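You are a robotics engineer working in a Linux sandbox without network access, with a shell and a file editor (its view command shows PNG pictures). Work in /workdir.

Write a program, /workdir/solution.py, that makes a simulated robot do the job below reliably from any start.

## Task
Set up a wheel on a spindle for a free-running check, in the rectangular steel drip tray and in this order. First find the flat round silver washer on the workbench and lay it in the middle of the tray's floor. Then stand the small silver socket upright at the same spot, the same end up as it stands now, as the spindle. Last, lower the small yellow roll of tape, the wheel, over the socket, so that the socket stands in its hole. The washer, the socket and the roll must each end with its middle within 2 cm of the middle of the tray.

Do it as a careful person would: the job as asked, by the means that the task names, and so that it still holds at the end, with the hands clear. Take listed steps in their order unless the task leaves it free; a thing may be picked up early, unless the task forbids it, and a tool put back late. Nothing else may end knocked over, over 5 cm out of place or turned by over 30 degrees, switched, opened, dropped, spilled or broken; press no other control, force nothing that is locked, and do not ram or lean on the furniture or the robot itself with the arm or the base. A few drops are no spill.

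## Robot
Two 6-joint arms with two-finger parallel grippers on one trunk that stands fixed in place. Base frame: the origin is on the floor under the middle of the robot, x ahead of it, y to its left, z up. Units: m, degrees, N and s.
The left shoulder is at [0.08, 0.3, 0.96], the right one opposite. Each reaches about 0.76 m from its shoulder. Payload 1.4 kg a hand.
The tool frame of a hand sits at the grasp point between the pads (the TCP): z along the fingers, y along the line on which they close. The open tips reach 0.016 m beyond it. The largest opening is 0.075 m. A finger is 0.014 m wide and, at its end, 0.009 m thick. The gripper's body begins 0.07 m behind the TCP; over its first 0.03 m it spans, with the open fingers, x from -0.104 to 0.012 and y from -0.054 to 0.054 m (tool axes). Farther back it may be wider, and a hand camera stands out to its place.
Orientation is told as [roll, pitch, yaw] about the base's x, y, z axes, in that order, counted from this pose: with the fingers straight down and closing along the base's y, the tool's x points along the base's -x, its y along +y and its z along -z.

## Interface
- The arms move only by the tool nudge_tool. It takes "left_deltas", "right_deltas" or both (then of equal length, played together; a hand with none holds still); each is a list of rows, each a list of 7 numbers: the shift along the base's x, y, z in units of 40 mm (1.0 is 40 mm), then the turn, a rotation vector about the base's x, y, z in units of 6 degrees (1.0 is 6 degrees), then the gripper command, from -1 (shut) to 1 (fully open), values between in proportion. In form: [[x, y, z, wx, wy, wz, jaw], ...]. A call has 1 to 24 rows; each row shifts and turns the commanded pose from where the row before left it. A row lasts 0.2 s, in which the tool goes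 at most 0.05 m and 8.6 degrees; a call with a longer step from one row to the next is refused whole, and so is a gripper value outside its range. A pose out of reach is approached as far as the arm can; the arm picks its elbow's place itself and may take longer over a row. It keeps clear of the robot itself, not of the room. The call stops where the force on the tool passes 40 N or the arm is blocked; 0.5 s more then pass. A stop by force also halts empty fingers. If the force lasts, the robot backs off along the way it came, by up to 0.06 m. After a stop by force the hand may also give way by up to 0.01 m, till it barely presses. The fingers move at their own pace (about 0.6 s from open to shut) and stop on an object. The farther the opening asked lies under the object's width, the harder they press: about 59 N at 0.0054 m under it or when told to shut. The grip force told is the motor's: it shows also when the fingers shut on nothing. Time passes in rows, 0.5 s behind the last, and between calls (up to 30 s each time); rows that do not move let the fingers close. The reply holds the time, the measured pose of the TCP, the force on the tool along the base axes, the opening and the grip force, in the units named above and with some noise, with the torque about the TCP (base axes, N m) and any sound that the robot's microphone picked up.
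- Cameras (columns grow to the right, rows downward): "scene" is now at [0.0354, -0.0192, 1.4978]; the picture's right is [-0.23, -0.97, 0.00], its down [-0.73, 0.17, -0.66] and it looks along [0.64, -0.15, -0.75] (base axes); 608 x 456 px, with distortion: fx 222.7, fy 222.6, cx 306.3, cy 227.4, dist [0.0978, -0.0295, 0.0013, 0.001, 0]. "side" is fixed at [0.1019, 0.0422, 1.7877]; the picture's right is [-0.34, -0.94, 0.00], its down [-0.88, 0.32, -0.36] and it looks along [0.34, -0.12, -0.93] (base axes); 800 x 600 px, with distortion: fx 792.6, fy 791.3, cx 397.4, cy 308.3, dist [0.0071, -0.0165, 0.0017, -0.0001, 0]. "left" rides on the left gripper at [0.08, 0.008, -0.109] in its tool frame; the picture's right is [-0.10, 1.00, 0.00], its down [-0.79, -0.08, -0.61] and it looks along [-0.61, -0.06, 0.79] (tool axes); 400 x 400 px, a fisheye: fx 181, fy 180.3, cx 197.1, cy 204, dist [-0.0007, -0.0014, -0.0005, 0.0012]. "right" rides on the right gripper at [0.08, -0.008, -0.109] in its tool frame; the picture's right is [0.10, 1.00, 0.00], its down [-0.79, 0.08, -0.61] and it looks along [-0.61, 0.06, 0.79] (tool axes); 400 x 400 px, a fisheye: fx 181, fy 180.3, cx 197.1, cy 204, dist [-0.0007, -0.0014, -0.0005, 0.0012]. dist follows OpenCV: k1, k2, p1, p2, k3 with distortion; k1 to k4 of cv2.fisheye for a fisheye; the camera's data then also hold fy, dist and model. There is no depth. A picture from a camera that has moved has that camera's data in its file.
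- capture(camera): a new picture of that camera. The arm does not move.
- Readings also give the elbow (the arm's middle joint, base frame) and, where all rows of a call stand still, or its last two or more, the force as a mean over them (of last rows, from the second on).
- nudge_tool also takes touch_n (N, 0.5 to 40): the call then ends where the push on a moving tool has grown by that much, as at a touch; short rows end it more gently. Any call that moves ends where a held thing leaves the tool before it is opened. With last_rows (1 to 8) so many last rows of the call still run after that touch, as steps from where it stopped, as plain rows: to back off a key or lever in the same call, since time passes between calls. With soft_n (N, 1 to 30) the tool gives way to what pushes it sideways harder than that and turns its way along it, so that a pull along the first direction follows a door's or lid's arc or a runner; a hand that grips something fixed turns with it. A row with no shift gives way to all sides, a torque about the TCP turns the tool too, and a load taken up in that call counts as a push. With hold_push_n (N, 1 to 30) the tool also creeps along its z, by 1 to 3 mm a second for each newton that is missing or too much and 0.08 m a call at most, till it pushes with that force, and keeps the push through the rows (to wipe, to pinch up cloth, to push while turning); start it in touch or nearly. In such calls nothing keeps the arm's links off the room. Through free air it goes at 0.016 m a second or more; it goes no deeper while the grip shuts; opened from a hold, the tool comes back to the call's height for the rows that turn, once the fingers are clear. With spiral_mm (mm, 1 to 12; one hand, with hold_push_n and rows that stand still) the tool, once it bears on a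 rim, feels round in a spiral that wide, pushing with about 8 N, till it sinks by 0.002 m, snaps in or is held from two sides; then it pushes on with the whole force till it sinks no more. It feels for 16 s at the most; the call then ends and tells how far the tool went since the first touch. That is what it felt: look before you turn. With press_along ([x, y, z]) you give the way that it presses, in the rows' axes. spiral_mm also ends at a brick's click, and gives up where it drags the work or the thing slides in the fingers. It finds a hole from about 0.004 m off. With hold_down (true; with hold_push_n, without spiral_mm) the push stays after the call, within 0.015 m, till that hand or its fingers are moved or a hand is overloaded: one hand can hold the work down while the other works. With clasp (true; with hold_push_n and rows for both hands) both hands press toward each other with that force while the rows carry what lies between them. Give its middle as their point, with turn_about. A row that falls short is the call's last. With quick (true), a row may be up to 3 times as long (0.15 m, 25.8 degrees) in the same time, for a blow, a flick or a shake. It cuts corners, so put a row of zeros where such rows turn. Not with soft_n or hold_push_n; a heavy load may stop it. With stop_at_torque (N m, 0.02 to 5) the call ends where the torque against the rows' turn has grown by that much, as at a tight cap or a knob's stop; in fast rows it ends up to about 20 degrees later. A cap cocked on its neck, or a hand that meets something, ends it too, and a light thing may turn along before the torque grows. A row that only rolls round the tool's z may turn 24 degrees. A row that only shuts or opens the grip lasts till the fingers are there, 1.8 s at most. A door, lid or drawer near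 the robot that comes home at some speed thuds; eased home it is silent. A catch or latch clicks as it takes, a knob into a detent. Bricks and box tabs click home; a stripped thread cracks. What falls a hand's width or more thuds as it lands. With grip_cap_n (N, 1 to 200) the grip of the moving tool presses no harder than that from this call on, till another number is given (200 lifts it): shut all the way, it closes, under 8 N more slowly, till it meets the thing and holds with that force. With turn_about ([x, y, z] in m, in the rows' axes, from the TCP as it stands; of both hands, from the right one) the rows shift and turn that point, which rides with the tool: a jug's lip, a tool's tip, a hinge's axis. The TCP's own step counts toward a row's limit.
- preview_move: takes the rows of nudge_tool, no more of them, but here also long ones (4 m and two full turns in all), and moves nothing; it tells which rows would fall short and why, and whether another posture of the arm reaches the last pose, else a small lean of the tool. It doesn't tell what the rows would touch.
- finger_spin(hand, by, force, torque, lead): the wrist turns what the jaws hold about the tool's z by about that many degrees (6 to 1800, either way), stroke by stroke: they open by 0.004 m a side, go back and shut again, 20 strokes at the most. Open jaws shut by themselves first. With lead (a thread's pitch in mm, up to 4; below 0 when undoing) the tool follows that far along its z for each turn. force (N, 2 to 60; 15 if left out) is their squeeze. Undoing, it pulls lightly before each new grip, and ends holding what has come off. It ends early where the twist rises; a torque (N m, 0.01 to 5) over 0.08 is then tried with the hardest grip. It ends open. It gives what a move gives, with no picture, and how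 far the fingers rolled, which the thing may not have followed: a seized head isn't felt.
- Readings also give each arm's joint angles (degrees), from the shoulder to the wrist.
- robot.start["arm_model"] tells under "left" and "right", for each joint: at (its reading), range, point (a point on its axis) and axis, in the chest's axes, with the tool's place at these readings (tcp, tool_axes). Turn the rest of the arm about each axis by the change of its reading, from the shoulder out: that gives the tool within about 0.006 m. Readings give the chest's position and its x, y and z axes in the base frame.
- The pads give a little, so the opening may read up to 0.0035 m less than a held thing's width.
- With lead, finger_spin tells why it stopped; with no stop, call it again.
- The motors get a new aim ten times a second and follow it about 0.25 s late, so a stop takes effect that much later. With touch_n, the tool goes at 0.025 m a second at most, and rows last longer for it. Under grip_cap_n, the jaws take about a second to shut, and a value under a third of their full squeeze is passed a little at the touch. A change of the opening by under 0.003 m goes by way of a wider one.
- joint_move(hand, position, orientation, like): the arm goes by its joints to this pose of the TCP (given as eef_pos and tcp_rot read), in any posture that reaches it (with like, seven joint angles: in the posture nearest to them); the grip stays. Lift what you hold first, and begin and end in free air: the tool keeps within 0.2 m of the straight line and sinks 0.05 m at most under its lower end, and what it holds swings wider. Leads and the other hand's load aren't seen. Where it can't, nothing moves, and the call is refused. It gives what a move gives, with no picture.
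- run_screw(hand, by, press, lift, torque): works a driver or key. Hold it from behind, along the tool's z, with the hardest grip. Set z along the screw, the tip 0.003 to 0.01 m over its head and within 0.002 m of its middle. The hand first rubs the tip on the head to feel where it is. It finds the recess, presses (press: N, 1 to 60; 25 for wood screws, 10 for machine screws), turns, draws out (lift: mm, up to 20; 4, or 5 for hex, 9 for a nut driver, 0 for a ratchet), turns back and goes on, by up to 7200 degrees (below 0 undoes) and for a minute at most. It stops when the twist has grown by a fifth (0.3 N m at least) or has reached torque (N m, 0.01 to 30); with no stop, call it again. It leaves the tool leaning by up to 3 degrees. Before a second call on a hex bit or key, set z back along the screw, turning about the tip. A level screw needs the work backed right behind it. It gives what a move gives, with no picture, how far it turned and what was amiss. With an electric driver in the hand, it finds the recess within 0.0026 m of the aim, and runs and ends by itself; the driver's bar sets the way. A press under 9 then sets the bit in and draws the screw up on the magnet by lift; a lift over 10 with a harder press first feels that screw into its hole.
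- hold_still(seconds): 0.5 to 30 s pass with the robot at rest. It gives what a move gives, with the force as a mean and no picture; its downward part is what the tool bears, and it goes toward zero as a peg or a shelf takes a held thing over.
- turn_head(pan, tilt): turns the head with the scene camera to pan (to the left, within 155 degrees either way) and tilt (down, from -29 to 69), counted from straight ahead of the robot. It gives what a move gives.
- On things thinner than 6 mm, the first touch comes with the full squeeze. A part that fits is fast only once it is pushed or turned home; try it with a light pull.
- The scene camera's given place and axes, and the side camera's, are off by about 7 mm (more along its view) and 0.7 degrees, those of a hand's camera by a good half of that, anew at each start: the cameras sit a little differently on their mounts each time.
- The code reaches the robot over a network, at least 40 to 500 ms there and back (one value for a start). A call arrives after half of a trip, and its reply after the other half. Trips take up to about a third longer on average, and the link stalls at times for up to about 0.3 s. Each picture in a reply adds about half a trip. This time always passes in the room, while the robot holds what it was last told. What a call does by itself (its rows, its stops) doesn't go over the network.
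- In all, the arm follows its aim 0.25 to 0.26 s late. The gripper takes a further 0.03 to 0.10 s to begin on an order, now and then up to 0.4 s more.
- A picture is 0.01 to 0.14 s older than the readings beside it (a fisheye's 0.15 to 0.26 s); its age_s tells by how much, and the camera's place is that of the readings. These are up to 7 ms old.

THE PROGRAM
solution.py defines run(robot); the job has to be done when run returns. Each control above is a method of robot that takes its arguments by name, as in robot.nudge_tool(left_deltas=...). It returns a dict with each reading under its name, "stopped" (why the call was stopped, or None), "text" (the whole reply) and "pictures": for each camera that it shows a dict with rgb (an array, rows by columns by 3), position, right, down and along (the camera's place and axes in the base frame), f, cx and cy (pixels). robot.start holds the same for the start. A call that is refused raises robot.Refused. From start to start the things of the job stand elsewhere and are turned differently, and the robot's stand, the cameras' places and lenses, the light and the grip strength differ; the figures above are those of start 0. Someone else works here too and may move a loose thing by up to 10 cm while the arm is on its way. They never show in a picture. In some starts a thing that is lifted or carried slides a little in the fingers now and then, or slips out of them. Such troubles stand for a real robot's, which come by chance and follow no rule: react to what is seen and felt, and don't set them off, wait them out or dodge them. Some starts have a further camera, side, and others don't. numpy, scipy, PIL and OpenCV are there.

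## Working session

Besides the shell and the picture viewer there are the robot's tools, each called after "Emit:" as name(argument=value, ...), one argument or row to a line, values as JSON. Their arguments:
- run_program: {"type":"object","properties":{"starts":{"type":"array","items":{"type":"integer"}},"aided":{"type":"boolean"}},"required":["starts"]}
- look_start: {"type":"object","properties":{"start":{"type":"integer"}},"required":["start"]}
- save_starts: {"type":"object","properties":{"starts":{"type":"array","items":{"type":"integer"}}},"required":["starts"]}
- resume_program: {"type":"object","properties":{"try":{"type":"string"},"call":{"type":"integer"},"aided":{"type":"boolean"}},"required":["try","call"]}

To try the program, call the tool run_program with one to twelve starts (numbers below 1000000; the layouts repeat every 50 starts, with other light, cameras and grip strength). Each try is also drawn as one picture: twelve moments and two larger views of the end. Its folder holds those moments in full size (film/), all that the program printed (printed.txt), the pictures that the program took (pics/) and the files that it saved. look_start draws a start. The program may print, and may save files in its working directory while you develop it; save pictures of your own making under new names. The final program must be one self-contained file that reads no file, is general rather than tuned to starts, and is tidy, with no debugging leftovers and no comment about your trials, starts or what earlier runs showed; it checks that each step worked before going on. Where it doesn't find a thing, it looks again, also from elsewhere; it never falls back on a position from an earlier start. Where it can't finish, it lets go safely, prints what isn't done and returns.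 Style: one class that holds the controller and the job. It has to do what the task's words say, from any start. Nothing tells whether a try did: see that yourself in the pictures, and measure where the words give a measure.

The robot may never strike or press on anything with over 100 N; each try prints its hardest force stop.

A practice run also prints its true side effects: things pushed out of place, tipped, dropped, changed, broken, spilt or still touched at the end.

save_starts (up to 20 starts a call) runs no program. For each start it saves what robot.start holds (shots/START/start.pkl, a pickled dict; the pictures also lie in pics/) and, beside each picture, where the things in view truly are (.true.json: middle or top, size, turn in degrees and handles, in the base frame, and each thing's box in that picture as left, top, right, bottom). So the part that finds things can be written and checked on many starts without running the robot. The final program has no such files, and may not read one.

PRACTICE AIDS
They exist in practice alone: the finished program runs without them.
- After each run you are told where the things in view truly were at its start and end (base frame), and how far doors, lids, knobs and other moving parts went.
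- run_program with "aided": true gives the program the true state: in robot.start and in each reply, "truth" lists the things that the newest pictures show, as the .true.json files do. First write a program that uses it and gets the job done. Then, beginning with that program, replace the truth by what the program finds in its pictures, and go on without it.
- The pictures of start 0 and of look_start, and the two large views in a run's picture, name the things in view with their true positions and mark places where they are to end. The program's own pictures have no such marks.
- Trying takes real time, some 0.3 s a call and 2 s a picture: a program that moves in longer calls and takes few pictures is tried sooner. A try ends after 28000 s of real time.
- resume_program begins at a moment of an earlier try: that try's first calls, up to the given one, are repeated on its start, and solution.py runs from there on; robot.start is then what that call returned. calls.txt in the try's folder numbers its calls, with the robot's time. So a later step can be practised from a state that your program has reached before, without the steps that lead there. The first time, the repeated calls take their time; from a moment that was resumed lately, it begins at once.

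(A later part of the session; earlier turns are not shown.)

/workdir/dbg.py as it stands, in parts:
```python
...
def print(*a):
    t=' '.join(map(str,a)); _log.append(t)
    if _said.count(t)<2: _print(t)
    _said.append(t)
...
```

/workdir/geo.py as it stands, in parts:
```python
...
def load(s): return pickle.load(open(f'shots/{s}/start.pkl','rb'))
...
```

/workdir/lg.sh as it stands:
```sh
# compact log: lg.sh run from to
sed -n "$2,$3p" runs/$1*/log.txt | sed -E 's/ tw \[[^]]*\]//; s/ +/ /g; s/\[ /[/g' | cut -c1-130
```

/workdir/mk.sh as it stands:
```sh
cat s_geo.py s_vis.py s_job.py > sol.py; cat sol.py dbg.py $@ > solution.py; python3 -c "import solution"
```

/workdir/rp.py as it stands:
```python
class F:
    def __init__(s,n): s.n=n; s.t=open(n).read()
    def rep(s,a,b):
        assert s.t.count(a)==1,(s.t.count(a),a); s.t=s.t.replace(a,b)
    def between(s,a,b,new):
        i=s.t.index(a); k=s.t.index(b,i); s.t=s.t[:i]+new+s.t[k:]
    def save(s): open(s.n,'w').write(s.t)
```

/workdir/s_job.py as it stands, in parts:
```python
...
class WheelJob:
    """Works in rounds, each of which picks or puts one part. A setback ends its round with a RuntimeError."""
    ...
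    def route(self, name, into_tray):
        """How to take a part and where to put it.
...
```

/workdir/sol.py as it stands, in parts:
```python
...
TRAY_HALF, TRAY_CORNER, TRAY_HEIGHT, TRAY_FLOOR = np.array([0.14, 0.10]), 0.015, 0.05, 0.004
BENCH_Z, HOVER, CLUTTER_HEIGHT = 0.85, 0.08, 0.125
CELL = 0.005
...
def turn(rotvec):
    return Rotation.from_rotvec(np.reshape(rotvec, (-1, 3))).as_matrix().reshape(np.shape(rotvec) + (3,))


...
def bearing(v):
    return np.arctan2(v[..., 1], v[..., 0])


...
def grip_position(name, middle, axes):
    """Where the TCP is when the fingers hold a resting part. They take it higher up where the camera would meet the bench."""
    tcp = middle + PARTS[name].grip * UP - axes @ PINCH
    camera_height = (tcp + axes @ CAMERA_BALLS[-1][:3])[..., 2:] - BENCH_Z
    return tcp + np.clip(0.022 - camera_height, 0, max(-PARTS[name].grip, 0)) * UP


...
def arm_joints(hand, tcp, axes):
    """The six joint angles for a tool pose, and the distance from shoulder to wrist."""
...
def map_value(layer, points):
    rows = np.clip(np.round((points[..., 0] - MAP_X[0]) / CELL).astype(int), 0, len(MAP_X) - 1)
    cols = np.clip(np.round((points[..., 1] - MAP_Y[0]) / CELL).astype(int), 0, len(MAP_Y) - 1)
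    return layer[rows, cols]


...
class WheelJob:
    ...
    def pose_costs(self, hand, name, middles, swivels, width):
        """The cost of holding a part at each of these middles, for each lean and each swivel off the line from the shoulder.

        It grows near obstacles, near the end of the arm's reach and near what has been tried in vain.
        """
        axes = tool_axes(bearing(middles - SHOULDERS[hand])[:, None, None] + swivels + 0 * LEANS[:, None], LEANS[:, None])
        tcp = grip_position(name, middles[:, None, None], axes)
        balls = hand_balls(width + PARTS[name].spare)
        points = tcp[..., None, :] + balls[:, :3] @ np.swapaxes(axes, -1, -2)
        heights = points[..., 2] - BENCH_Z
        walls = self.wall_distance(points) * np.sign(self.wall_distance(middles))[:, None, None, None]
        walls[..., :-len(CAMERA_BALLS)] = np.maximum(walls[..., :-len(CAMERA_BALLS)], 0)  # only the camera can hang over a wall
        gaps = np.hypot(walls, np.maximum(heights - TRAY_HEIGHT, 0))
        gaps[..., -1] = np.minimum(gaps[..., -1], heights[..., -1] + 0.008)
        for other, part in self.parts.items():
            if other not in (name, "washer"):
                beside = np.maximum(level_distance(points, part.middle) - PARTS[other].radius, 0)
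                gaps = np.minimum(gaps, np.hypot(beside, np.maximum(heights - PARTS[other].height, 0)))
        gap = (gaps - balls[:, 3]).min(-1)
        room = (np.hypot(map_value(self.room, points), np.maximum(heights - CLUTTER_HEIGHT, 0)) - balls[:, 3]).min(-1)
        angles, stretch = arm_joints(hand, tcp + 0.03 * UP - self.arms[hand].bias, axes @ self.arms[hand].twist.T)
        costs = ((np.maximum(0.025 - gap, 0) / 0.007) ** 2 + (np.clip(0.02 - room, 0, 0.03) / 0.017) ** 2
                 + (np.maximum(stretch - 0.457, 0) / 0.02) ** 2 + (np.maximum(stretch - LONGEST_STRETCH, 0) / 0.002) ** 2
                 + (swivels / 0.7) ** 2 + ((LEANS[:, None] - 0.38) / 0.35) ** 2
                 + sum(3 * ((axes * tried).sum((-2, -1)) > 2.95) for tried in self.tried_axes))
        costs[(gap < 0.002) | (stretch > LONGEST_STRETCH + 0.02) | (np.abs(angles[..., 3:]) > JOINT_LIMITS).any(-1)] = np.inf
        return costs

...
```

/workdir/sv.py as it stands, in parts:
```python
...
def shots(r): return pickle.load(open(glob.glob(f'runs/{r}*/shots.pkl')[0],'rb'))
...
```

View /workdir/v/a.png

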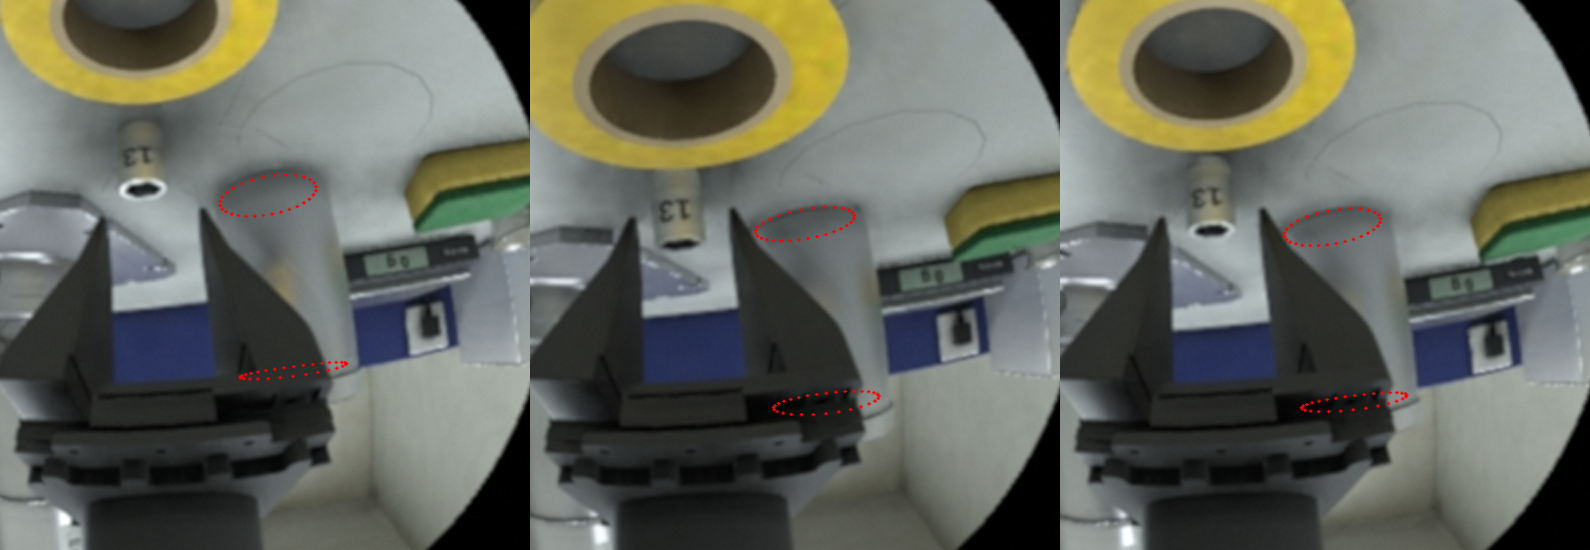

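```bash
cd /workdir && python3 - <<'E'
import pickle,numpy as np,sol as S
np.set_printoptions(precision=1,suppress=True,linewidth=200,sign=' ',floatmode='fixed')
d=pickle.load(open('/workdir/runs/024_start63/shots.pkl','rb'))
acc=None
for p in d['plays']:
    if 42<=p[0]<=78:
        if acc is None: acc=[p[3][0].copy(),p[3][1].copy()]
        for r in p[2]: acc[0]=acc[0]+r[:3]; acc[1]=S.turn(r[3:])@acc[1]
        a=np.degrees(S.arm_joints(p[1],*p[4])[0]); c=np.degrees(S.arm_joints(p[1],*acc)[0])
        print(p[0],'at',p[4][0]*1e3,'q',a[1:4],'cmd-q',(c-a)[1:4],'F',p[5],p[6])
E
```

```text
42 at [ 564.0  270.8  909.8] q [ 28.9  89.9  23.1] cmd-q [ 0.5  0.5  0.3] F [0.0, -0.2, 1.2] [0.02, 0.05, 0.02]
43 at [ 562.3  269.8  909.1] q [ 28.6  90.6  22.7] cmd-q [-0.6  0.6  1.1] F [4.5, 0.5, 1.9] [0.01, -0.02, 0.0]
45 at [ 562.4  268.4  908.1] q [ 28.7  90.6  22.6] cmd-q [ 0.7 -0.6  1.5] F [-1.6, 0.2, 1.0] [0.05, -0.11, -0.04]
46 at [ 566.2  268.7  906.4] q [ 28.9  91.3  20.7] cmd-q [ 1.5  0.5  1.2] F [-0.3, 0.2, 4.0] [0.01, -0.05, 0.01]
47 at [ 572.7  269.0  905.1] q [ 28.9  92.7  17.1] cmd-q [ 1.4  1.3  2.7] F [1.5, 0.0, 4.9] [0.11, -0.25, 0.09]
48 at [ 568.2  268.3  905.4] q [ 29.2  91.2  20.2] cmd-q [ 1.2 -0.1  2.4] F [-4.4, 0.0, 1.2] [0.11, -0.19, 0.03]
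50 at [ 563.1  267.2  928.2] q [ 28.9  85.0  29.4] cmd-q [-1.1 -0.6  1.0] F [-0.6, 1.4, -1.7] [-0.02, -0.06, -0.04]
51 at [ 559.7  268.2  911.7] q [ 28.1  90.5  23.6] cmd-q [-1.3  0.4 -0.1] F [5.0, 0.5, -0.1] [0.02, 0.08, 0.01]
52 at [ 560.5  268.3  903.9] q [ 28.3  92.4  20.9] cmd-q [ 0.2  0.3  0.4] F [-1.0, 0.1, 1.5] [0.0, 0.04, 0.02]
53 at [ 559.3  267.3  894.3] q [ 29.0  93.3  19.7] cmd-q [ 0.2  0.3  0.0] F [0.4, 0.5, 2.1] [0.01, 0.1, -0.03]
54 at [ 560.6  268.3  886.8] q [ 29.8  93.9  18.3] cmd-q [ 0.0  0.8 -0.4] F [-0.5, 0.7, 2.0] [-0.02, 0.08, 0.03]
55 at [ 563.7  267.2  885.9] q [ 29.9  94.6  16.5] cmd-q [ 0.2  1.1  0.4] F [1.2, 0.5, 2.6] [0.05, -0.08, 0.05]
56 at [ 566.0  267.4  885.2] q [ 29.9  95.1  15.1] cmd-q [ 0.2  1.4  0.8] F [0.8, -1.0, 4.1] [0.09, -0.14, 0.08]
57 at [ 568.0  267.3  884.5] q [ 29.9  95.7  13.8] cmd-q [ 0.2  1.6  1.4] F [1.5, 0.1, 4.3] [0.12, -0.15, 0.07]
58 at [ 570.5  267.8  883.6] q [ 30.0  96.3  12.2] cmd-q [ 0.2  1.7  2.2] F [1.8, -0.7, 3.9] [0.14, -0.29, 0.07]
59 at [ 567.4  267.7  884.4] q [ 29.9  95.8  13.8] cmd-q [ 0.2  0.3  2.6] F [-4.2, -0.1, 2.0] [0.12, -0.2, 0.08]
61 at [ 562.5  268.3  912.1] q [ 28.5  89.9  23.5] cmd-q [-1.2 -0.3  0.8] F [-3.0, 0.2, -2.6] [-0.01, -0.06, 0.03]
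62 at [ 562.9  268.9  915.4] q [ 28.2  89.9  23.6] cmd-q [-1.6  0.9  0.3] F [5.0, -0.7, -0.4] [0.04, -0.07, 0.0]
63 at [ 556.3  269.4  910.4] q [ 27.6  91.4  23.4] cmd-q [-1.4  0.5  0.1] F [4.4, 0.2, 0.1] [0.02, 0.04, -0.02]
64 at [ 558.0  268.2  911.6] q [ 27.7  91.3  23.1] cmd-q [-0.3 -0.2  0.1] F [-1.8, -0.1, -2.5] [0.02, 0.0, -0.06]
65 at [ 558.2  269.5  906.0] q [ 27.9  92.4  21.6] cmd-q [ 0.3  0.7 -0.3] F [0.2, -1.2, 2.2] [0.02, 0.09, 0.02]
66 at [ 558.1  269.3  894.9] q [ 28.8  93.5  19.9] cmd-q [ 0.3  0.3  0.0] F [0.3, 0.4, 0.9] [0.0, 0.08, 0.04]
67 at [ 558.5  268.8  887.3] q [ 29.4  94.5  18.2] cmd-q [ 0.4  0.5 -0.2] F [-1.1, -0.6, 1.2] [0.01, 0.05, 0.0]
68 at [ 559.1  269.5  882.3] q [ 29.9  94.8  17.5] cmd-q [ 0.2  0.7 -0.2] F [0.7, -0.5, 1.7] [0.02, 0.04, 0.0]
69 at [ 558.2  269.5  879.3] q [ 30.1  95.3  17.0] cmd-q [ 0.2  0.6 -0.4] F [-0.4, 0.0, 0.8] [0.01, 0.04, 0.01]
71 at [ 559.5  268.9  909.4] q [ 28.1  91.1  22.9] cmd-q [-1.1 -0.4  0.7] F [0.2, -0.9, -1.3] [-0.02, -0.06, -0.01]
72 at [ 567.1  269.5  910.6] q [ 29.3  89.3  23.0] cmd-q [ 0.5 -0.8  1.3] F [-4.9, -0.4, 0.9] [-0.02, -0.06, -0.02]
73 at [ 568.6  269.3  904.8] q [ 29.9  89.8  21.8] cmd-q [ 0.5  0.5  0.8] F [1.8, -0.9, 2.7] [0.06, -0.09, 0.06]
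74 at [ 573.2  269.5  903.5] q [ 30.0  90.6  19.5] cmd-q [ 0.9  0.8  2.0] F [2.6, 0.0, 4.1] [0.12, -0.16, 0.05]
75 at [ 577.1  269.7  901.6] q [ 29.7  92.6  15.8] cmd-q [ 1.2  1.0  3.5] F [2.5, -1.8, 6.3] [0.24, -0.27, 0.05]
76 at [ 562.8  269.6  890.9] q [ 30.5  91.6  20.7] cmd-q [ 0.5 -0.9  1.4] F [-6.7, -0.4, -0.5] [0.02, -0.11, -0.08]
78 at [ 568.6  269.7  925.9] q [ 30.2  83.6  29.5] cmd-q [-1.4 -0.2  0.6] F [-0.5, -1.2, -2.5] [0.03, -0.05, -0.01]
```

```bash
cd /workdir && cat > rt.py <<'E'
import pickle,numpy as np,sol as S,cm,os
from types import SimpleNamespace as NS
if not os.path.exists('rt_jobs.pkl'):
    J={}
    for i,d in enumerate(cm.D):
        if 'start' in d[0]:
            j,v=cm.job(i); J[d[0]]={k:getattr(j,k) for k in('tray','parts','bench','room')}
    pickle.dump(J,open('rt_jobs.pkl','wb'))
J=pickle.load(open('rt_jobs.pkl','rb'))
hl=lambda A:f'{np.degrees(S.bearing(np.cross(A[:,1],S.UP))):.0f}/{np.degrees(np.arctan2(-A[2,0],-A[2,2])):.0f}'
def mk(d):
    j=S.WheelJob.__new__(S.WheelJob); j.__dict__.update(d); j.held=None; j.tried_axes=[]; j.arms={h:NS(bias=np.zeros(3),twist=np.eye(3)) for h in S.SHOULDERS}; return j
if __name__=='__main__':
  for n,d in J.items():
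    j=mk(d)
    for name in j.parts:
        out=[]
        for H in(0.125,0.17):
            S.CLUTTER_HEIGHT=H
            r=j.route(name,True); out.append(f'{r.hand[0]} {r.cost:.1f} {hl(r.pick_axes)} {hl(r.put_axes)} {"" if r.into_tray else "RELAY"}')
        if out[0].split()[2:]!=out[1].split()[2:]: print(n,name,(j.parts[name].middle*1e3).round()[:2],' | '.join(out))
E
python3 rt.py
```

```text
009_start1 tape [556.  97.] l 9.2 -42/36 -30/36 RELAY | l 9.5 -52/36 -30/36 RELAY
021_start29 washer [ 655. -332.] r 2.1 -3/40 27/32  | r 2.2 -3/44 27/32 
```

```bash
cd /workdir && cat > rt2.py <<'E'
import rt,sol as S,numpy as np,importlib,sys
src=open('sol.py').read().replace('(np.clip(0.02 - room, 0, 0.03) / 0.017) ** 2','(np.clip(0.04 - room, 0, 0.05) / 0.025) ** 2').replace('0.85, 0.08, 0.125','0.85, 0.08, 0.17')
M={}; exec(src,M)
def room(j,name,A):
    tcp=S.grip_position(name,j.parts[name].middle,A); B=np.array(S.BODY_BALLS); P=tcp+B[:,:3]@A.T
    return (S.map_value(j.room,P)-B[:,3]).min()*1e3
for n,d in rt.J.items():
    j=rt.mk(d); k=M['WheelJob'].__new__(M['WheelJob']); k.__dict__.update(j.__dict__)
    for name in j.parts:
        out=[]
        for x in(j,k):
            r=x.route(name,True); out.append(f'{r.hand[0]} {r.cost:.1f} ({room(j,name,r.pick_axes):.0f}) {rt.hl(r.pick_axes)} {rt.hl(r.put_axes)} {"" if r.into_tray else "RELAY"}')
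        if out[0].split()[2:]!=out[1].split()[2:] or room(j,name,r.pick_axes)<15: print(n,name,(j.parts[name].middle*1e3).round()[:2],' | '.join(out))
E
python3 rt2.py
```

```text
007_start10 washer [ 541. -341.] r 0.1 (32) -5/24 34/24  | r 0.1 (39) 5/24 34/24 
008_start0 socket [577. 166.] l 3.0 (24) -35/40 -25/40  | l 3.2 (32) -5/36 -25/36 
008_start0 washer [ 499. -323.] r 0.2 (13) -13/24 25/24  | r 0.7 (27) -23/28 25/24 
008_start15 tape [511. 121.] l 1.7 (32) -22/36 -77/36  | l 1.8 (37) -12/36 -77/36 
008_start19 socket [535. 238.] l 0.3 (12) -7/28 -31/28  | l 1.3 (22) -7/32 -21/32 
009_start1 tape [556.  97.] l 9.2 (3) -42/36 -30/36 RELAY | l 10.5 (15) -62/36 -30/36 RELAY
009_start2 socket [586. 253.] l 3.6 (29) -25/40 -20/40  | l 3.7 (36) -15/40 -20/40 
009_start2 washer [ 619. -293.] r 1.1 (12) 1/36 16/28  | r 2.2 (22) 1/40 6/32 
009_start7 socket [622. 340.] l 1.3 (21) 4/36 -11/36  | l 1.8 (24) -6/36 -11/36 
010_start57 socket [613. 346.] l 1.2 (15) 5/32 -21/32  | l 1.9 (21) -5/36 -11/36 
015_start13 socket [565. 271.] l 2.0 (10) -13/36 -12/36  | l 3.4 (10) -13/36 -12/36 
015_start13 washer [ 514. -278.] r 0.2 (17) 3/28 29/24  | r 0.8 (27) 3/32 19/28 
015_start21 socket [610. 238.] l 4.6 (22) -6/40 -66/40  | l 4.9 (31) -6/44 -76/44 
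015_start23 washer [ 640. -296.] r 6.1 (-18) 0/36 13/32  | r 7.8 (-18) 0/36 13/32 
015_start30 socket [646.  79.] l 17.7 (12) -51/56 -9/52  | l 18.9 (12) -51/56 -9/52 
017_start12 socket [610. 214.] l 1.6 (9) -9/36 -30/36  | l 2.7 (20) -9/40 -20/40 
017_start14 socket [541. 229.] l 1.8 (14) -8/36 -19/36  | l 2.9 (14) -8/36 -19/36 
017_start14 washer [ 490. -353.] r 0.0 (22) -7/24 28/24  | r 0.2 (32) 3/24 28/24 
020_start26 washer [ 664. -320.] r 2.4 (22) -2/44 14/32  | r 2.8 (27) -12/44 14/32 
020_start28 washer [ 601. -275.] r 1.0 (12) 3/36 26/32  | r 2.0 (22) 3/40 26/32 
020_start32 socket [595. 208.] l 1.6 (11) -10/36 -11/36  | l 3.0 (11) -10/36 -11/36 
020_start32 washer [ 601. -335.] r 1.6 (7) 16/36 21/28  | r 3.0 (7) 16/36 21/28 
021_start29 washer [ 655. -332.] r 2.1 (12) -3/40 27/32  | r 2.5 (27) 7/44 27/32 
021_start34 socket [610. 217.] l 4.3 (17) -9/40 -5/40  | l 5.0 (20) -19/40 -5/40 
021_start34 washer [ 541. -302.] r 0.0 (32) -0/20 27/20  | r 0.0 (42) -0/24 27/24 
021_start35 socket [541. 184.] l 1.3 (32) -14/28 -50/28  | l 1.4 (37) -4/28 -50/28 
021_start39 socket [655. 196.] l 7.0 (12) -10/40 -4/40  | l 7.9 (25) -40/44 -4/44 
022_start38 washer [ 607. -395.] r 1.3 (11) 10/36 23/32  | r 2.4 (18) 10/40 23/32 
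024_start52 washer [ 613. -278.] r 1.4 (7) 2/36 18/28  | r 2.5 (17) 2/40 8/32 
024_start61 socket [571. 226.] l 1.2 (17) -8/32 -31/32  | l 1.5 (27) -8/36 -21/36 
024_start63 socket [574. 271.] l 2.0 (10) -13/36 -22/36  | l 3.3 (18) -13/40 -12/40 
024_start63 washer [ 517. -278.] r 0.3 (12) 3/28 29/24  | r 1.0 (22) 3/32 19/28 
024_start73 washer [ 667. -290.] r 7.3 (7) 1/40 12/32  | r 8.7 (7) 1/40 12/32 
```

```bash
cd /workdir && python3 - <<'E'
from rp import F
j=F('s_job.py'); j.rep('(np.clip(0.02 - room, 0, 0.03) / 0.017) ** 2','(np.clip(0.04 - room, 0, 0.05) / 0.025) ** 2'); j.save()
g=F('s_geo.py'); g.rep('0.85, 0.08, 0.125','0.85, 0.08, 0.17'); g.save()
E
sh mk.sh
```

```text
(no output)
```

Emit:
run_program(
  starts=[80,81,82,83,84,85,86,87,88,89,50,51],
  aided=true,
)

```text
start 80: the program ran to its end; ended at 240 s after 168 calls; force stops 0; side effects: none; picture: runs/025_start80/film.png
truly, at the start (base frame, m): washer middle [0.661, -0.37, 0.851], turned 154.0 degrees; drip tray top [0.54, -0.1, 0.854], turned -90.0 degrees; socket middle [0.645, 0.068, 0.864], turned -84.0 degrees; insulating tape middle [0.585, 0.244, 0.859], turned 165.0 degrees; filter bowl middle [0.74, 0.275, 0.91], turned -90.0 degrees; sponge middle [0.74, 0.42, 0.866]; drip tray middle [0.54, -0.1, 0.875], turned -90.0 degrees
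truly, at the end (base frame, m): washer middle [0.543, -0.101, 0.855], turned 174.0 degrees; drip tray top [0.54, -0.1, 0.854], turned -90.0 degrees; socket middle [0.548, -0.105, 0.871], turned -48.0 degrees; insulating tape middle [0.549, -0.102, 0.863], turned 89.0 degrees
truly, parts that move: sander trigger turns from 0 (shut) to 6 (open) degrees: -0 at the start, -0 to -0 on the way, -0 at the end
The wheel is on its spindle.

start 81: the program ran to its end; ended at 201 s after 112 calls; force stops 0; side effects: none; picture: runs/025_start81/film.png
truly, at the start (base frame, m): washer middle [0.451, -0.331, 0.851], turned -83.0 degrees; drip tray top [0.521, -0.153, 0.854], turned -89.0 degrees; socket middle [0.63, 0.123, 0.864], turned 143.0 degrees; insulating tape middle [0.523, 0.101, 0.859], turned -160.0 degrees; filter bowl middle [0.74, 0.275, 0.91], turned -90.0 degrees; sponge middle [0.74, 0.42, 0.866]
truly, at the end (base frame, m): washer middle [0.522, -0.156, 0.855], turned -57.0 degrees; drip tray top [0.521, -0.153, 0.854], turned -89.0 degrees; socket middle [0.524, -0.154, 0.871], turned 154.0 degrees; insulating tape middle [0.529, -0.159, 0.865], turned 169.0 degrees
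truly, parts that move: tare key slides from 0 (shut) to 2 (open) mm: -0 at the start, -0 to -0 on the way, -0 at the end
Setback: the fingers missed the washer.
Setback: the tape is not in the fingers.
The wheel is on its spindle.

start 82: the program ran to its end; ended at 164 s after 109 calls; force stops 0; side effects: none; picture: runs/025_start82/film.png
truly, at the start (base frame, m): washer middle [0.605, -0.334, 0.851], turned -133.0 degrees; drip tray top [0.47, -0.059, 0.854], turned 96.0 degrees; socket middle [0.599, 0.2, 0.864], turned -49.0 degrees; insulating tape middle [0.444, 0.167, 0.859], turned -156.0 degrees; filter bowl middle [0.69, 0.325, 0.91], turned -90.0 degrees; sponge middle [0.69, 0.47, 0.866]; drip tray middle [0.47, -0.059, 0.875], turned 96.0 degrees; dust cap middle [0.72, -0.58, 0.858], turned -90.0 degrees; filter housing middle [0.755, 0.115, 0.995], turned -86.0 degrees; filter bowl middle [0.8, 0.34, 0.91], turned -90.0 degrees; scouring pad middle [0.695, -0.305, 0.855]
truly, at the end (base frame, m): washer middle [0.474, -0.065, 0.855], turned -129.0 degrees; drip tray top [0.47, -0.059, 0.854], turned 96.0 degrees; socket middle [0.472, -0.064, 0.871], turned -71.0 degrees; insulating tape middle [0.474, -0.064, 0.863], turned -146.0 degrees
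truly, parts that move: sander trigger turns from 0 (shut) to 6 (open) degrees: -0 at the start, -0 to -0 on the way, -0 at the end
The wheel is on its spindle.

start 83: the program ran to its end; ended at 190 s after 119 calls; force stops 0; side effects: none; picture: runs/025_start83/film.png
truly, at the start (base frame, m): washer middle [0.443, -0.232, 0.851], turned 44.0 degrees; drip tray top [0.536, -0.01, 0.854], turned 90.0 degrees; socket middle [0.621, 0.316, 0.864], turned 129.0 degrees; insulating tape middle [0.548, 0.246, 0.859], turned -143.0 degrees; drip tray middle [0.536, -0.01, 0.875], turned 90.0 degrees; filter bowl middle [0.74, 0.325, 0.91], turned -90.0 degrees; scouring pad middle [0.745, -0.305, 0.855]; sponge middle [0.74, 0.47, 0.866]; metal sleeve middle [0.74, -0.085, 0.905], turned -78.0 degrees; metal sleeve middle [0.8, -0.175, 0.905], turned -88.0 degrees
truly, at the end (base frame, m): washer middle [0.543, -0.013, 0.855], turned 56.0 degrees; drip tray top [0.536, -0.01, 0.854], turned 90.0 degrees; socket middle [0.541, -0.012, 0.871], turned 107.0 degrees; insulating tape middle [0.544, -0.014, 0.863], turned -147.0 degrees
Setback: the washer is no longer where it was.
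The wheel is on its spindle.

start 84: the program ran to its end; ended at 238 s after 123 calls; force stops 0; side effects: none; picture: runs/025_start84/film.png
truly, at the start (base frame, m): washer middle [0.531, -0.299, 0.851], turned -117.0 degrees; drip tray top [0.454, -0.095, 0.854], turned 103.0 degrees; socket middle [0.603, 0.213, 0.864], turned 128.0 degrees; insulating tape middle [0.393, 0.248, 0.859], turned -79.0 degrees; drip tray middle [0.454, -0.095, 0.875], turned 103.0 degrees; filter bowl middle [0.69, 0.325, 0.91], turned -90.0 degrees; scouring pad middle [0.695, -0.305, 0.855]; sponge middle [0.69, 0.47, 0.866]; metal sleeve middle [0.69, -0.085, 0.905], turned -78.0 degrees
truly, at the end (base frame, m): washer middle [0.458, -0.099, 0.855], turned -77.0 degrees; drip tray top [0.454, -0.095, 0.854], turned 103.0 degrees; socket middle [0.45, -0.098, 0.871], turned 137.0 degrees; insulating tape middle [0.453, -0.1, 0.863], turned -76.0 degrees
truly, parts that move: sander trigger turns from 0 (shut) to 6 (open) degrees: -0 at the start, -0 to -0 on the way, -0 at the end
The wheel is on its spindle.

start 85: the program ran to its end; ended at 229 s after 140 calls; force stops 0; side effects: none; picture: runs/025_start85/film.png
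truly, at the start (base frame, m): washer middle [0.517, -0.3, 0.851], turned -49.0 degrees; drip tray top [0.473, -0.054, 0.854], turned 98.0 degrees; socket middle [0.541, 0.174, 0.864], turned -179.0 degrees; insulating tape middle [0.424, 0.257, 0.859], turned -111.0 degrees; dust cap middle [0.72, -0.53, 0.858], turned -90.0 degrees; drip tray middle [0.473, -0.054, 0.875], turned 98.0 degrees; filter bowl middle [0.69, 0.375, 0.91], turned -90.0 degrees; sponge middle [0.69, 0.52, 0.866]
truly, at the end (base frame, m): washer middle [0.478, -0.06, 0.855], turned -16.0 degrees; drip tray top [0.473, -0.054, 0.854], turned 98.0 degrees; socket middle [0.479, -0.058, 0.871], turned 173.0 degrees; insulating tape middle [0.478, -0.058, 0.863], turned -155.0 degrees
truly, parts that move: sander trigger turns from 0 (shut) to 6 (open) degrees: -0 at the start, -0 to -0 on the way, -0 at the end
The wheel is on its spindle.

start 86: the program ran to its end; ended at 193 s after 116 calls; force stops 0; side effects: none; picture: runs/025_start86/film.png
truly, at the start (base frame, m): washer middle [0.443, -0.255, 0.851], turned 172.0 degrees; drip tray top [0.524, -0.038, 0.854], turned 109.0 degrees; socket middle [0.538, 0.304, 0.864], turned 15.0 degrees; insulating tape middle [0.44, 0.191, 0.859], turned 82.0 degrees; drip tray middle [0.524, -0.038, 0.875], turned 109.0 degrees; filter bowl middle [0.74, 0.375, 0.91], turned -90.0 degrees; scouring pad middle [0.745, -0.255, 0.855]; sponge middle [0.74, 0.52, 0.866]; filter housing middle [0.805, 0.165, 0.995], turned -86.0 degrees; metal sleeve middle [0.74, -0.035, 0.905], turned -78.0 degrees; dust cap middle [0.77, -0.53, 0.858], turned -90.0 degrees; metal sleeve middle [0.8, -0.125, 0.905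], turned -88.0 degrees
truly, at the end (base frame, m): washer middle [0.524, -0.038, 0.855], turned -164.0 degrees; drip tray top [0.524, -0.038, 0.854], turned 109.0 degrees; socket middle [0.522, -0.037, 0.871], turned 9.0 degrees; insulating tape middle [0.528, -0.036, 0.863], turned 59.0 degrees
The wheel is on its spindle.

start 87: the program ran to its end; ended at 199 s after 131 calls; force stops 0; side effects: none; picture: runs/025_start87/film.png
truly, at the start (base frame, m): washer middle [0.473, -0.393, 0.851], turned 65.0 degrees; drip tray top [0.473, -0.145, 0.854], turned -97.0 degrees; socket middle [0.509, 0.15, 0.864], turned 33.0 degrees; insulating tape middle [0.572, 0.11, 0.859], turned -79.0 degrees; filter bowl middle [0.69, 0.275, 0.91], turned -90.0 degrees; sponge middle [0.69, 0.42, 0.866]; filter bowl middle [0.8, 0.29, 0.91], turned -90.0 degrees; nut middle [0.742, 0.54, 0.868], turned -50.0 degrees; dust cap middle [0.72, -0.63, 0.858], turned -90.0 degrees; filter housing middle [0.755, 0.065, 0.995], turned -86.0 degrees; steel parts dish middle [0.75, 0.56, 0.871], turned -90.0 degrees; scouring pad middle [0.695, -0.355, 0.855]; nut middle [0.742, 0.578, 0.868], turned -90.0 degrees; drip tray middle [0.473, -0.145, 0.875], turned -97.0 degrees; nut middle [0.762, 0.559, 0.868], turned -70.0 degrees
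truly, at the end (base frame, m): washer middle [0.473, -0.149, 0.855], turned 88.0 degrees; drip tray top [0.473, -0.145, 0.854], turned -97.0 degrees; socket middle [0.477, -0.148, 0.871], turned 36.0 degrees; insulating tape middle [0.478, -0.147, 0.863], turned -143.0 degrees
truly, parts that move: sander trigger turns from 0 (shut) to 6 (open) degrees: -0 at the start, -0 to -0 on the way, -0 at the end
The wheel is on its spindle.

start 88: the program ran to its end; ended at 214 s after 118 calls; force stops 0; side effects: none; picture: runs/025_start88/film.png
truly, at the start (base frame, m): washer middle [0.591, -0.398, 0.851], turned 37.0 degrees; drip tray top [0.475, -0.129, 0.854], turned -78.0 degrees; socket middle [0.425, 0.148, 0.864], turned 84.0 degrees; insulating tape middle [0.43, 0.255, 0.859], turned -144.0 degrees; drip tray middle [0.475, -0.129, 0.875], turned -78.0 degrees; filter bowl middle [0.69, 0.275, 0.91], turned -90.0 degrees; scouring pad middle [0.695, -0.355, 0.855]; sponge middle [0.69, 0.42, 0.866]; metal sleeve middle [0.69, -0.135, 0.905], turned -78.0 degrees; metal sleeve middle [0.75, -0.225, 0.905], turned -88.0 degrees
truly, at the end (base frame, m): washer middle [0.481, -0.13, 0.855], turned 38.0 degrees; drip tray top [0.475, -0.129, 0.854], turned -78.0 degrees; socket middle [0.475, -0.132, 0.871], turned 56.0 degrees; insulating tape middle [0.472, -0.132, 0.865], turned -153.0 degrees
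truly, parts that move: sander trigger turns from 0 (shut) to 6 (open) degrees: -0 at the start, -0 to -0 on the way, -0 at the end
The wheel is on its spindle.

start 89: the program ran to its end; ended at 175 s after 101 calls; force stops 0; side effects: none; picture: runs/025_start89/film.png
truly, at the start (base frame, m): washer middle [0.443, -0.295, 0.851], turned 38.0 degrees; drip tray top [0.538, -0.023, 0.854], turned 104.0 degrees; socket middle [0.649, 0.195, 0.864], turned 113.0 degrees; insulating tape middle [0.503, 0.239, 0.859], turned -164.0 degrees; filter bowl middle [0.74, 0.325, 0.91], turned -90.0 degrees; drip tray middle [0.538, -0.023, 0.875], turned 104.0 degrees; sponge middle [0.74, 0.47, 0.866]; dust cap middle [0.77, -0.58, 0.858], turned -90.0 degrees; filter housing middle [0.805, 0.115, 0.995], turned -86.0 degrees
truly, at the end (base frame, m): washer middle [0.538, -0.023, 0.855], turned 73.0 degrees; drip tray top [0.538, -0.023, 0.854], turned 104.0 degrees; socket middle [0.536, -0.026, 0.871], turned 116.0 degrees; insulating tape middle [0.539, -0.025, 0.863], turned -159.0 degrees
The wheel is on its spindle.

start 50: the program ran to its end; ended at 174 s after 117 calls; force stops 0; side effects: none; picture: runs/025_start50/film.png
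truly, at the start (base frame, m): washer middle [0.5, -0.319, 0.851], turned 8.0 degrees; drip tray top [0.472, -0.105, 0.854], turned 83.0 degrees; socket middle [0.573, 0.161, 0.864], turned 10.0 degrees; insulating tape middle [0.457, 0.182, 0.859], turned -55.0 degrees; drip tray middle [0.472, -0.105, 0.875], turned 83.0 degrees; sponge middle [0.69, 0.37, 0.866]; filter bowl middle [0.69, 0.225, 0.91], turned -90.0 degrees; metal sleeve middle [0.69, -0.185, 0.905], turned -78.0 degrees; scouring pad middle [0.695, -0.405, 0.855]; filter bowl middle [0.8, 0.24, 0.91], turned -90.0 degrees; steel parts dish middle [0.75, 0.51, 0.871], turned -90.0 degrees; metal sleeve middle [0.75, -0.275, 0.905], turned -88.0 degrees
truly, at the end (base frame, m): washer middle [0.476, -0.107, 0.855], turned 102.0 degrees; drip tray top [0.472, -0.105, 0.854], turned 83.0 degrees; socket middle [0.475, -0.109, 0.871], turned -18.0 degrees; insulating tape middle [0.478, -0.11, 0.863], turned -64.0 degrees
truly, parts that move: sander trigger turns from 0 (shut) to 6 (open) degrees: -0 at the start, -0 to -0 on the way, -0 at the end
Setback: the washer is no longer where it was.
The wheel is on its spindle.

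start 51: the program ran to its end; ended at 247 s after 169 calls; force stops 0; side effects: none; picture: runs/025_start51/film.png
truly, at the start (base frame, m): washer middle [0.395, -0.43, 0.851], turned 107.0 degrees; drip tray top [0.49, -0.15, 0.854], turned -90.0 degrees; socket middle [0.484, 0.182, 0.864], turned 112.0 degrees; insulating tape middle [0.552, 0.095, 0.859], turned -126.0 degrees; sponge middle [0.69, 0.37, 0.866]; filter bowl middle [0.69, 0.225, 0.91], turned -90.0 degrees; nut middle [0.742, 0.49, 0.868], turned -50.0 degrees; filter bowl middle [0.8, 0.24, 0.91], turned -90.0 degrees; steel parts dish middle [0.75, 0.51, 0.871], turned -90.0 degrees; nut middle [0.742, 0.528, 0.868], turned -90.0 degrees; nut middle [0.762, 0.509, 0.868], turned -70.0 degrees; scouring pad middle [0.695, -0.405, 0.855]; dust cap middle [0.72, -0.68, 0.858], turned -90.0 degrees
truly, at the end (base frame, m): washer middle [0.492, -0.15, 0.855], turned 151.0 degrees; drip tray top [0.49, -0.15, 0.854], turned -90.0 degrees; socket middle [0.491, -0.151, 0.871], turned 61.0 degrees; insulating tape middle [0.496, -0.151, 0.863], turned 177.0 degrees
truly, parts that move: tare key slides from 0 (shut) to 2 (open) mm: -0 at the start, -0 to -0 on the way, -0 at the end
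The wheel is on its spindle.
```

```bash
cd /workdir; grep -n "route socket" runs/025_start84/log.txt | head; sh lg.sh 025_start84 28 62; echo; sh lg.sh 025_start81 5 30
```

```text
30:[ 49] route socket left cost 5.3 head/lean -18/40 -4/40 tray
32:[ 52] route socket left cost 4.2 head/lean -18/40 -4/40 tray
43:[ 67] route socket left cost 2.9 head/lean - -4/40 tray
[49] washer r0.015 q 0.77 [470.0 -92.7 855.2] err [0.1 -0.0 0.2] tilt 0
[49] put done q 0.77
[49] route socket left cost 5.3 head/lean -18/40 -4/40 tray
[52] #10 l [421.1 -18.9 968.4] b [13.5 13.9 -1.4] w 75.3 tray 0.83 0.86 
[52] route socket left cost 4.2 head/lean -18/40 -4/40 tray
[55] #11 l [613.0 225.0 959.6] b [14.3 13.2 1.4] w 38.1 tray 0.87 0.36 
[55] socket r0.04 q 0.30 0.35 0.35 0.30 0.35 0.34 [629.4 223.1 864.0] err [12.5 5.8 0.0] tilt 0
[59] #12 l [622.7 225.0 906.1] b [14.3 13.2 1.3] w 38.1 tray 0.44 0.31 
[59] socket follow q 0.44 0.44 [620.9 223.4 864.0] err [4.0 6.0 0.0] tilt 0
[63] sink False at [0.9 -0.1 -0.5] short [-0.3 -4.3 -4.5]
[64] #13 l [615.5 225.3 872.6] b [14.3 13.2 -6.9] w 38.1 
[64] socket follow q 0.35 0.35 [625.0 220.3 864.0] err [8.1 2.9 0.0] tilt 0
[65] shut: w 18.3 F 32.0
[67] #14 l [616.8 224.5 950.0] b [14.4 12.9 -4.6] w 18.1 tray 0.75 0.34 
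[67] held q off [-2.1 14.0] err [7.7 4.8 0.4] tilt 2
[67] route socket left cost 2.9 head/lean - -4/40 tray
[69] #15 l [461.0 -92.2 956.6] b [15.4 13.7 -4.8] w 18.1 tray 0.88 0.83 
[69] held q off [-2.1 14.0] err [5.1 -0.3 -0.4] tilt 3
[69] washer r0.015 q 0.42 [466.3 -91.0 855.2] err [-3.6 1.7 0.2] tilt 0
[71] #16 l [455.8 -91.4 908.5] b [14.2 13.3 -5.7] w 18.1 tray 0.83 0.78 
[71] held q off [-2.1 14.0] err [5.6 0.7 -1.8] tilt 0
[79] sink True at [3.3 -2.3 -2.2] short [-7.6 -0.6 -0.6 -0.1 2.0]
[82] #17 l [457.1 -91.3 958.5] b [14.4 13.2 -5.4] w 38.0 tray 0.87 0.88 
[82] socket r0.015 q 0.48 0.46 0.33 [465.2 -93.0 870.5] err [1.3 0.6 -0.5] tilt 0
[82] put done q 0.48 0.46 0.33
[82] route tape left cost 4.0 head/lean -7/40 -4/40 tray
[85] #18 l [405.0 259.6 953.7] b [14.3 13.2 1.4] w 75.1 tray 0.60 0.64 
[85] tape r0.04 q 0.69 [410.6 258.6 859.5] err [3.7 6.3 0.5] tilt 0
[87] #19 l [406.3 262.1 891.9] b [17.2 17.2 -8.9] w 75.1 tray 0.70 0.64 
[87] tape follow q 0.64 [408.4 262.5 859.5] err [1.5 10.2 0.5] tilt 0
[90] sink False at [-2.0 0.4 -1.2] short [-5.7 -5.0]
[91] #20 l [399.9 263.7 868.4] b [17.2 17.2 -7.9] w 75.1 
[91] tape follow q 0.60 [413.2 263.1 859.5] err [6.3 10.8 0.5] tilt 0
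[98] sink False at [-0.9 -0.0 -0.5] short [-3.5 -2.8 -2.1]
[99] #21 l [405.8 263.9 869.1] b [17.2 17.2 -6.2] w 75.1 

[6] route washer right cost 4.4 head/lean -74/12 18/24 tray
[9] #1 r [511.6 -157.1 964.8] b [9.0 0.4 -5.4] w 75.2 tray 0.88 0.89 
[9] route washer right cost 4.0 head/lean -74/12 18/20 tray
[12] #2 r [464.6 -326.2 951.8] b [11.7 4.4 -5.4] w 38.0 tray 0.85 0.39 
[12] washer r0.04 q 0.71 [463.2 -325.2 851.2] err [-1.6 0.7 0.2] tilt 0
[16] #3 r [462.3 -324.5 883.4] b [12.5 5.1 -6.3] w 38.0 tray 0.80 0.34 
[16] washer follow q [463.2 -325.2 851.2] err [15.6 53.9 0.2] tilt 0
[24] sink True at [0.1 0.5 -4.8] short [0.5 -1.6 -2.3 1.8]
[25] #4 r [463.5 -325.4 867.1] b [12.5 5.1 -2.2] w 37.8 tray 0.82 0.29 TOUCH 4.2
[25] washer follow q [463.2 -325.2 851.2] err [15.6 53.9 0.2] tilt 0
[26] shut: w 12.8 F 1.7
[29] #5 r [463.1 -327.2 945.6] b [12.1 4.8 -4.3] w 37.6 tray 0.85 0.38 
[29] washer r0.015 q 0.08 0.77 [445.8 -377.8 851.2] err [-1.7 1.3 0.2] tilt 0
Setback: the fingers missed the washer.
[30] route washer right cost 0.0 head/lean -11/20 18/20 tray
[33] #6 r [448.3 -366.4 944.9] b [12.2 11.2 -7.1] w 37.6 tray 0.93 0.72 
[33] washer r0.04 q 0.73 [447.2 -378.1 851.2] err [-0.3 1.1 0.2] tilt 0
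[35] #7 r [448.2 -377.6 885.9] b [12.9 11.7 -5.6] w 37.6 tray 0.93 0.51 
[35] washer follow q 0.74 [448.2 -378.9 851.2] err [0.7 0.2 0.2] tilt 0
[42] sink True at [-0.2 -1.8 -0.6] short [-1.7 -0.3 2.3]
[43] #8 r [446.6 -380.3 867.4] b [12.8 11.8 -4.6] w 37.6 tray 0.89 0.44 TOUCH 0.3
[43] washer follow q 0.74 [447.1 -378.1 851.2] err [-0.4 1.0 0.2] tilt 0
[44] shut: w 22.9 F 7.5
[46] #9 r [446.3 -380.3 945.0] b [11.5 10.6 -6.6] w 22.9 tray 0.91 0.71 
[46] held q off [5.4 15.3] err [-1.2 1.7 -1.3] tilt 1
[46] route washer right cost 0.0 head/lean - 18/20 tray
```

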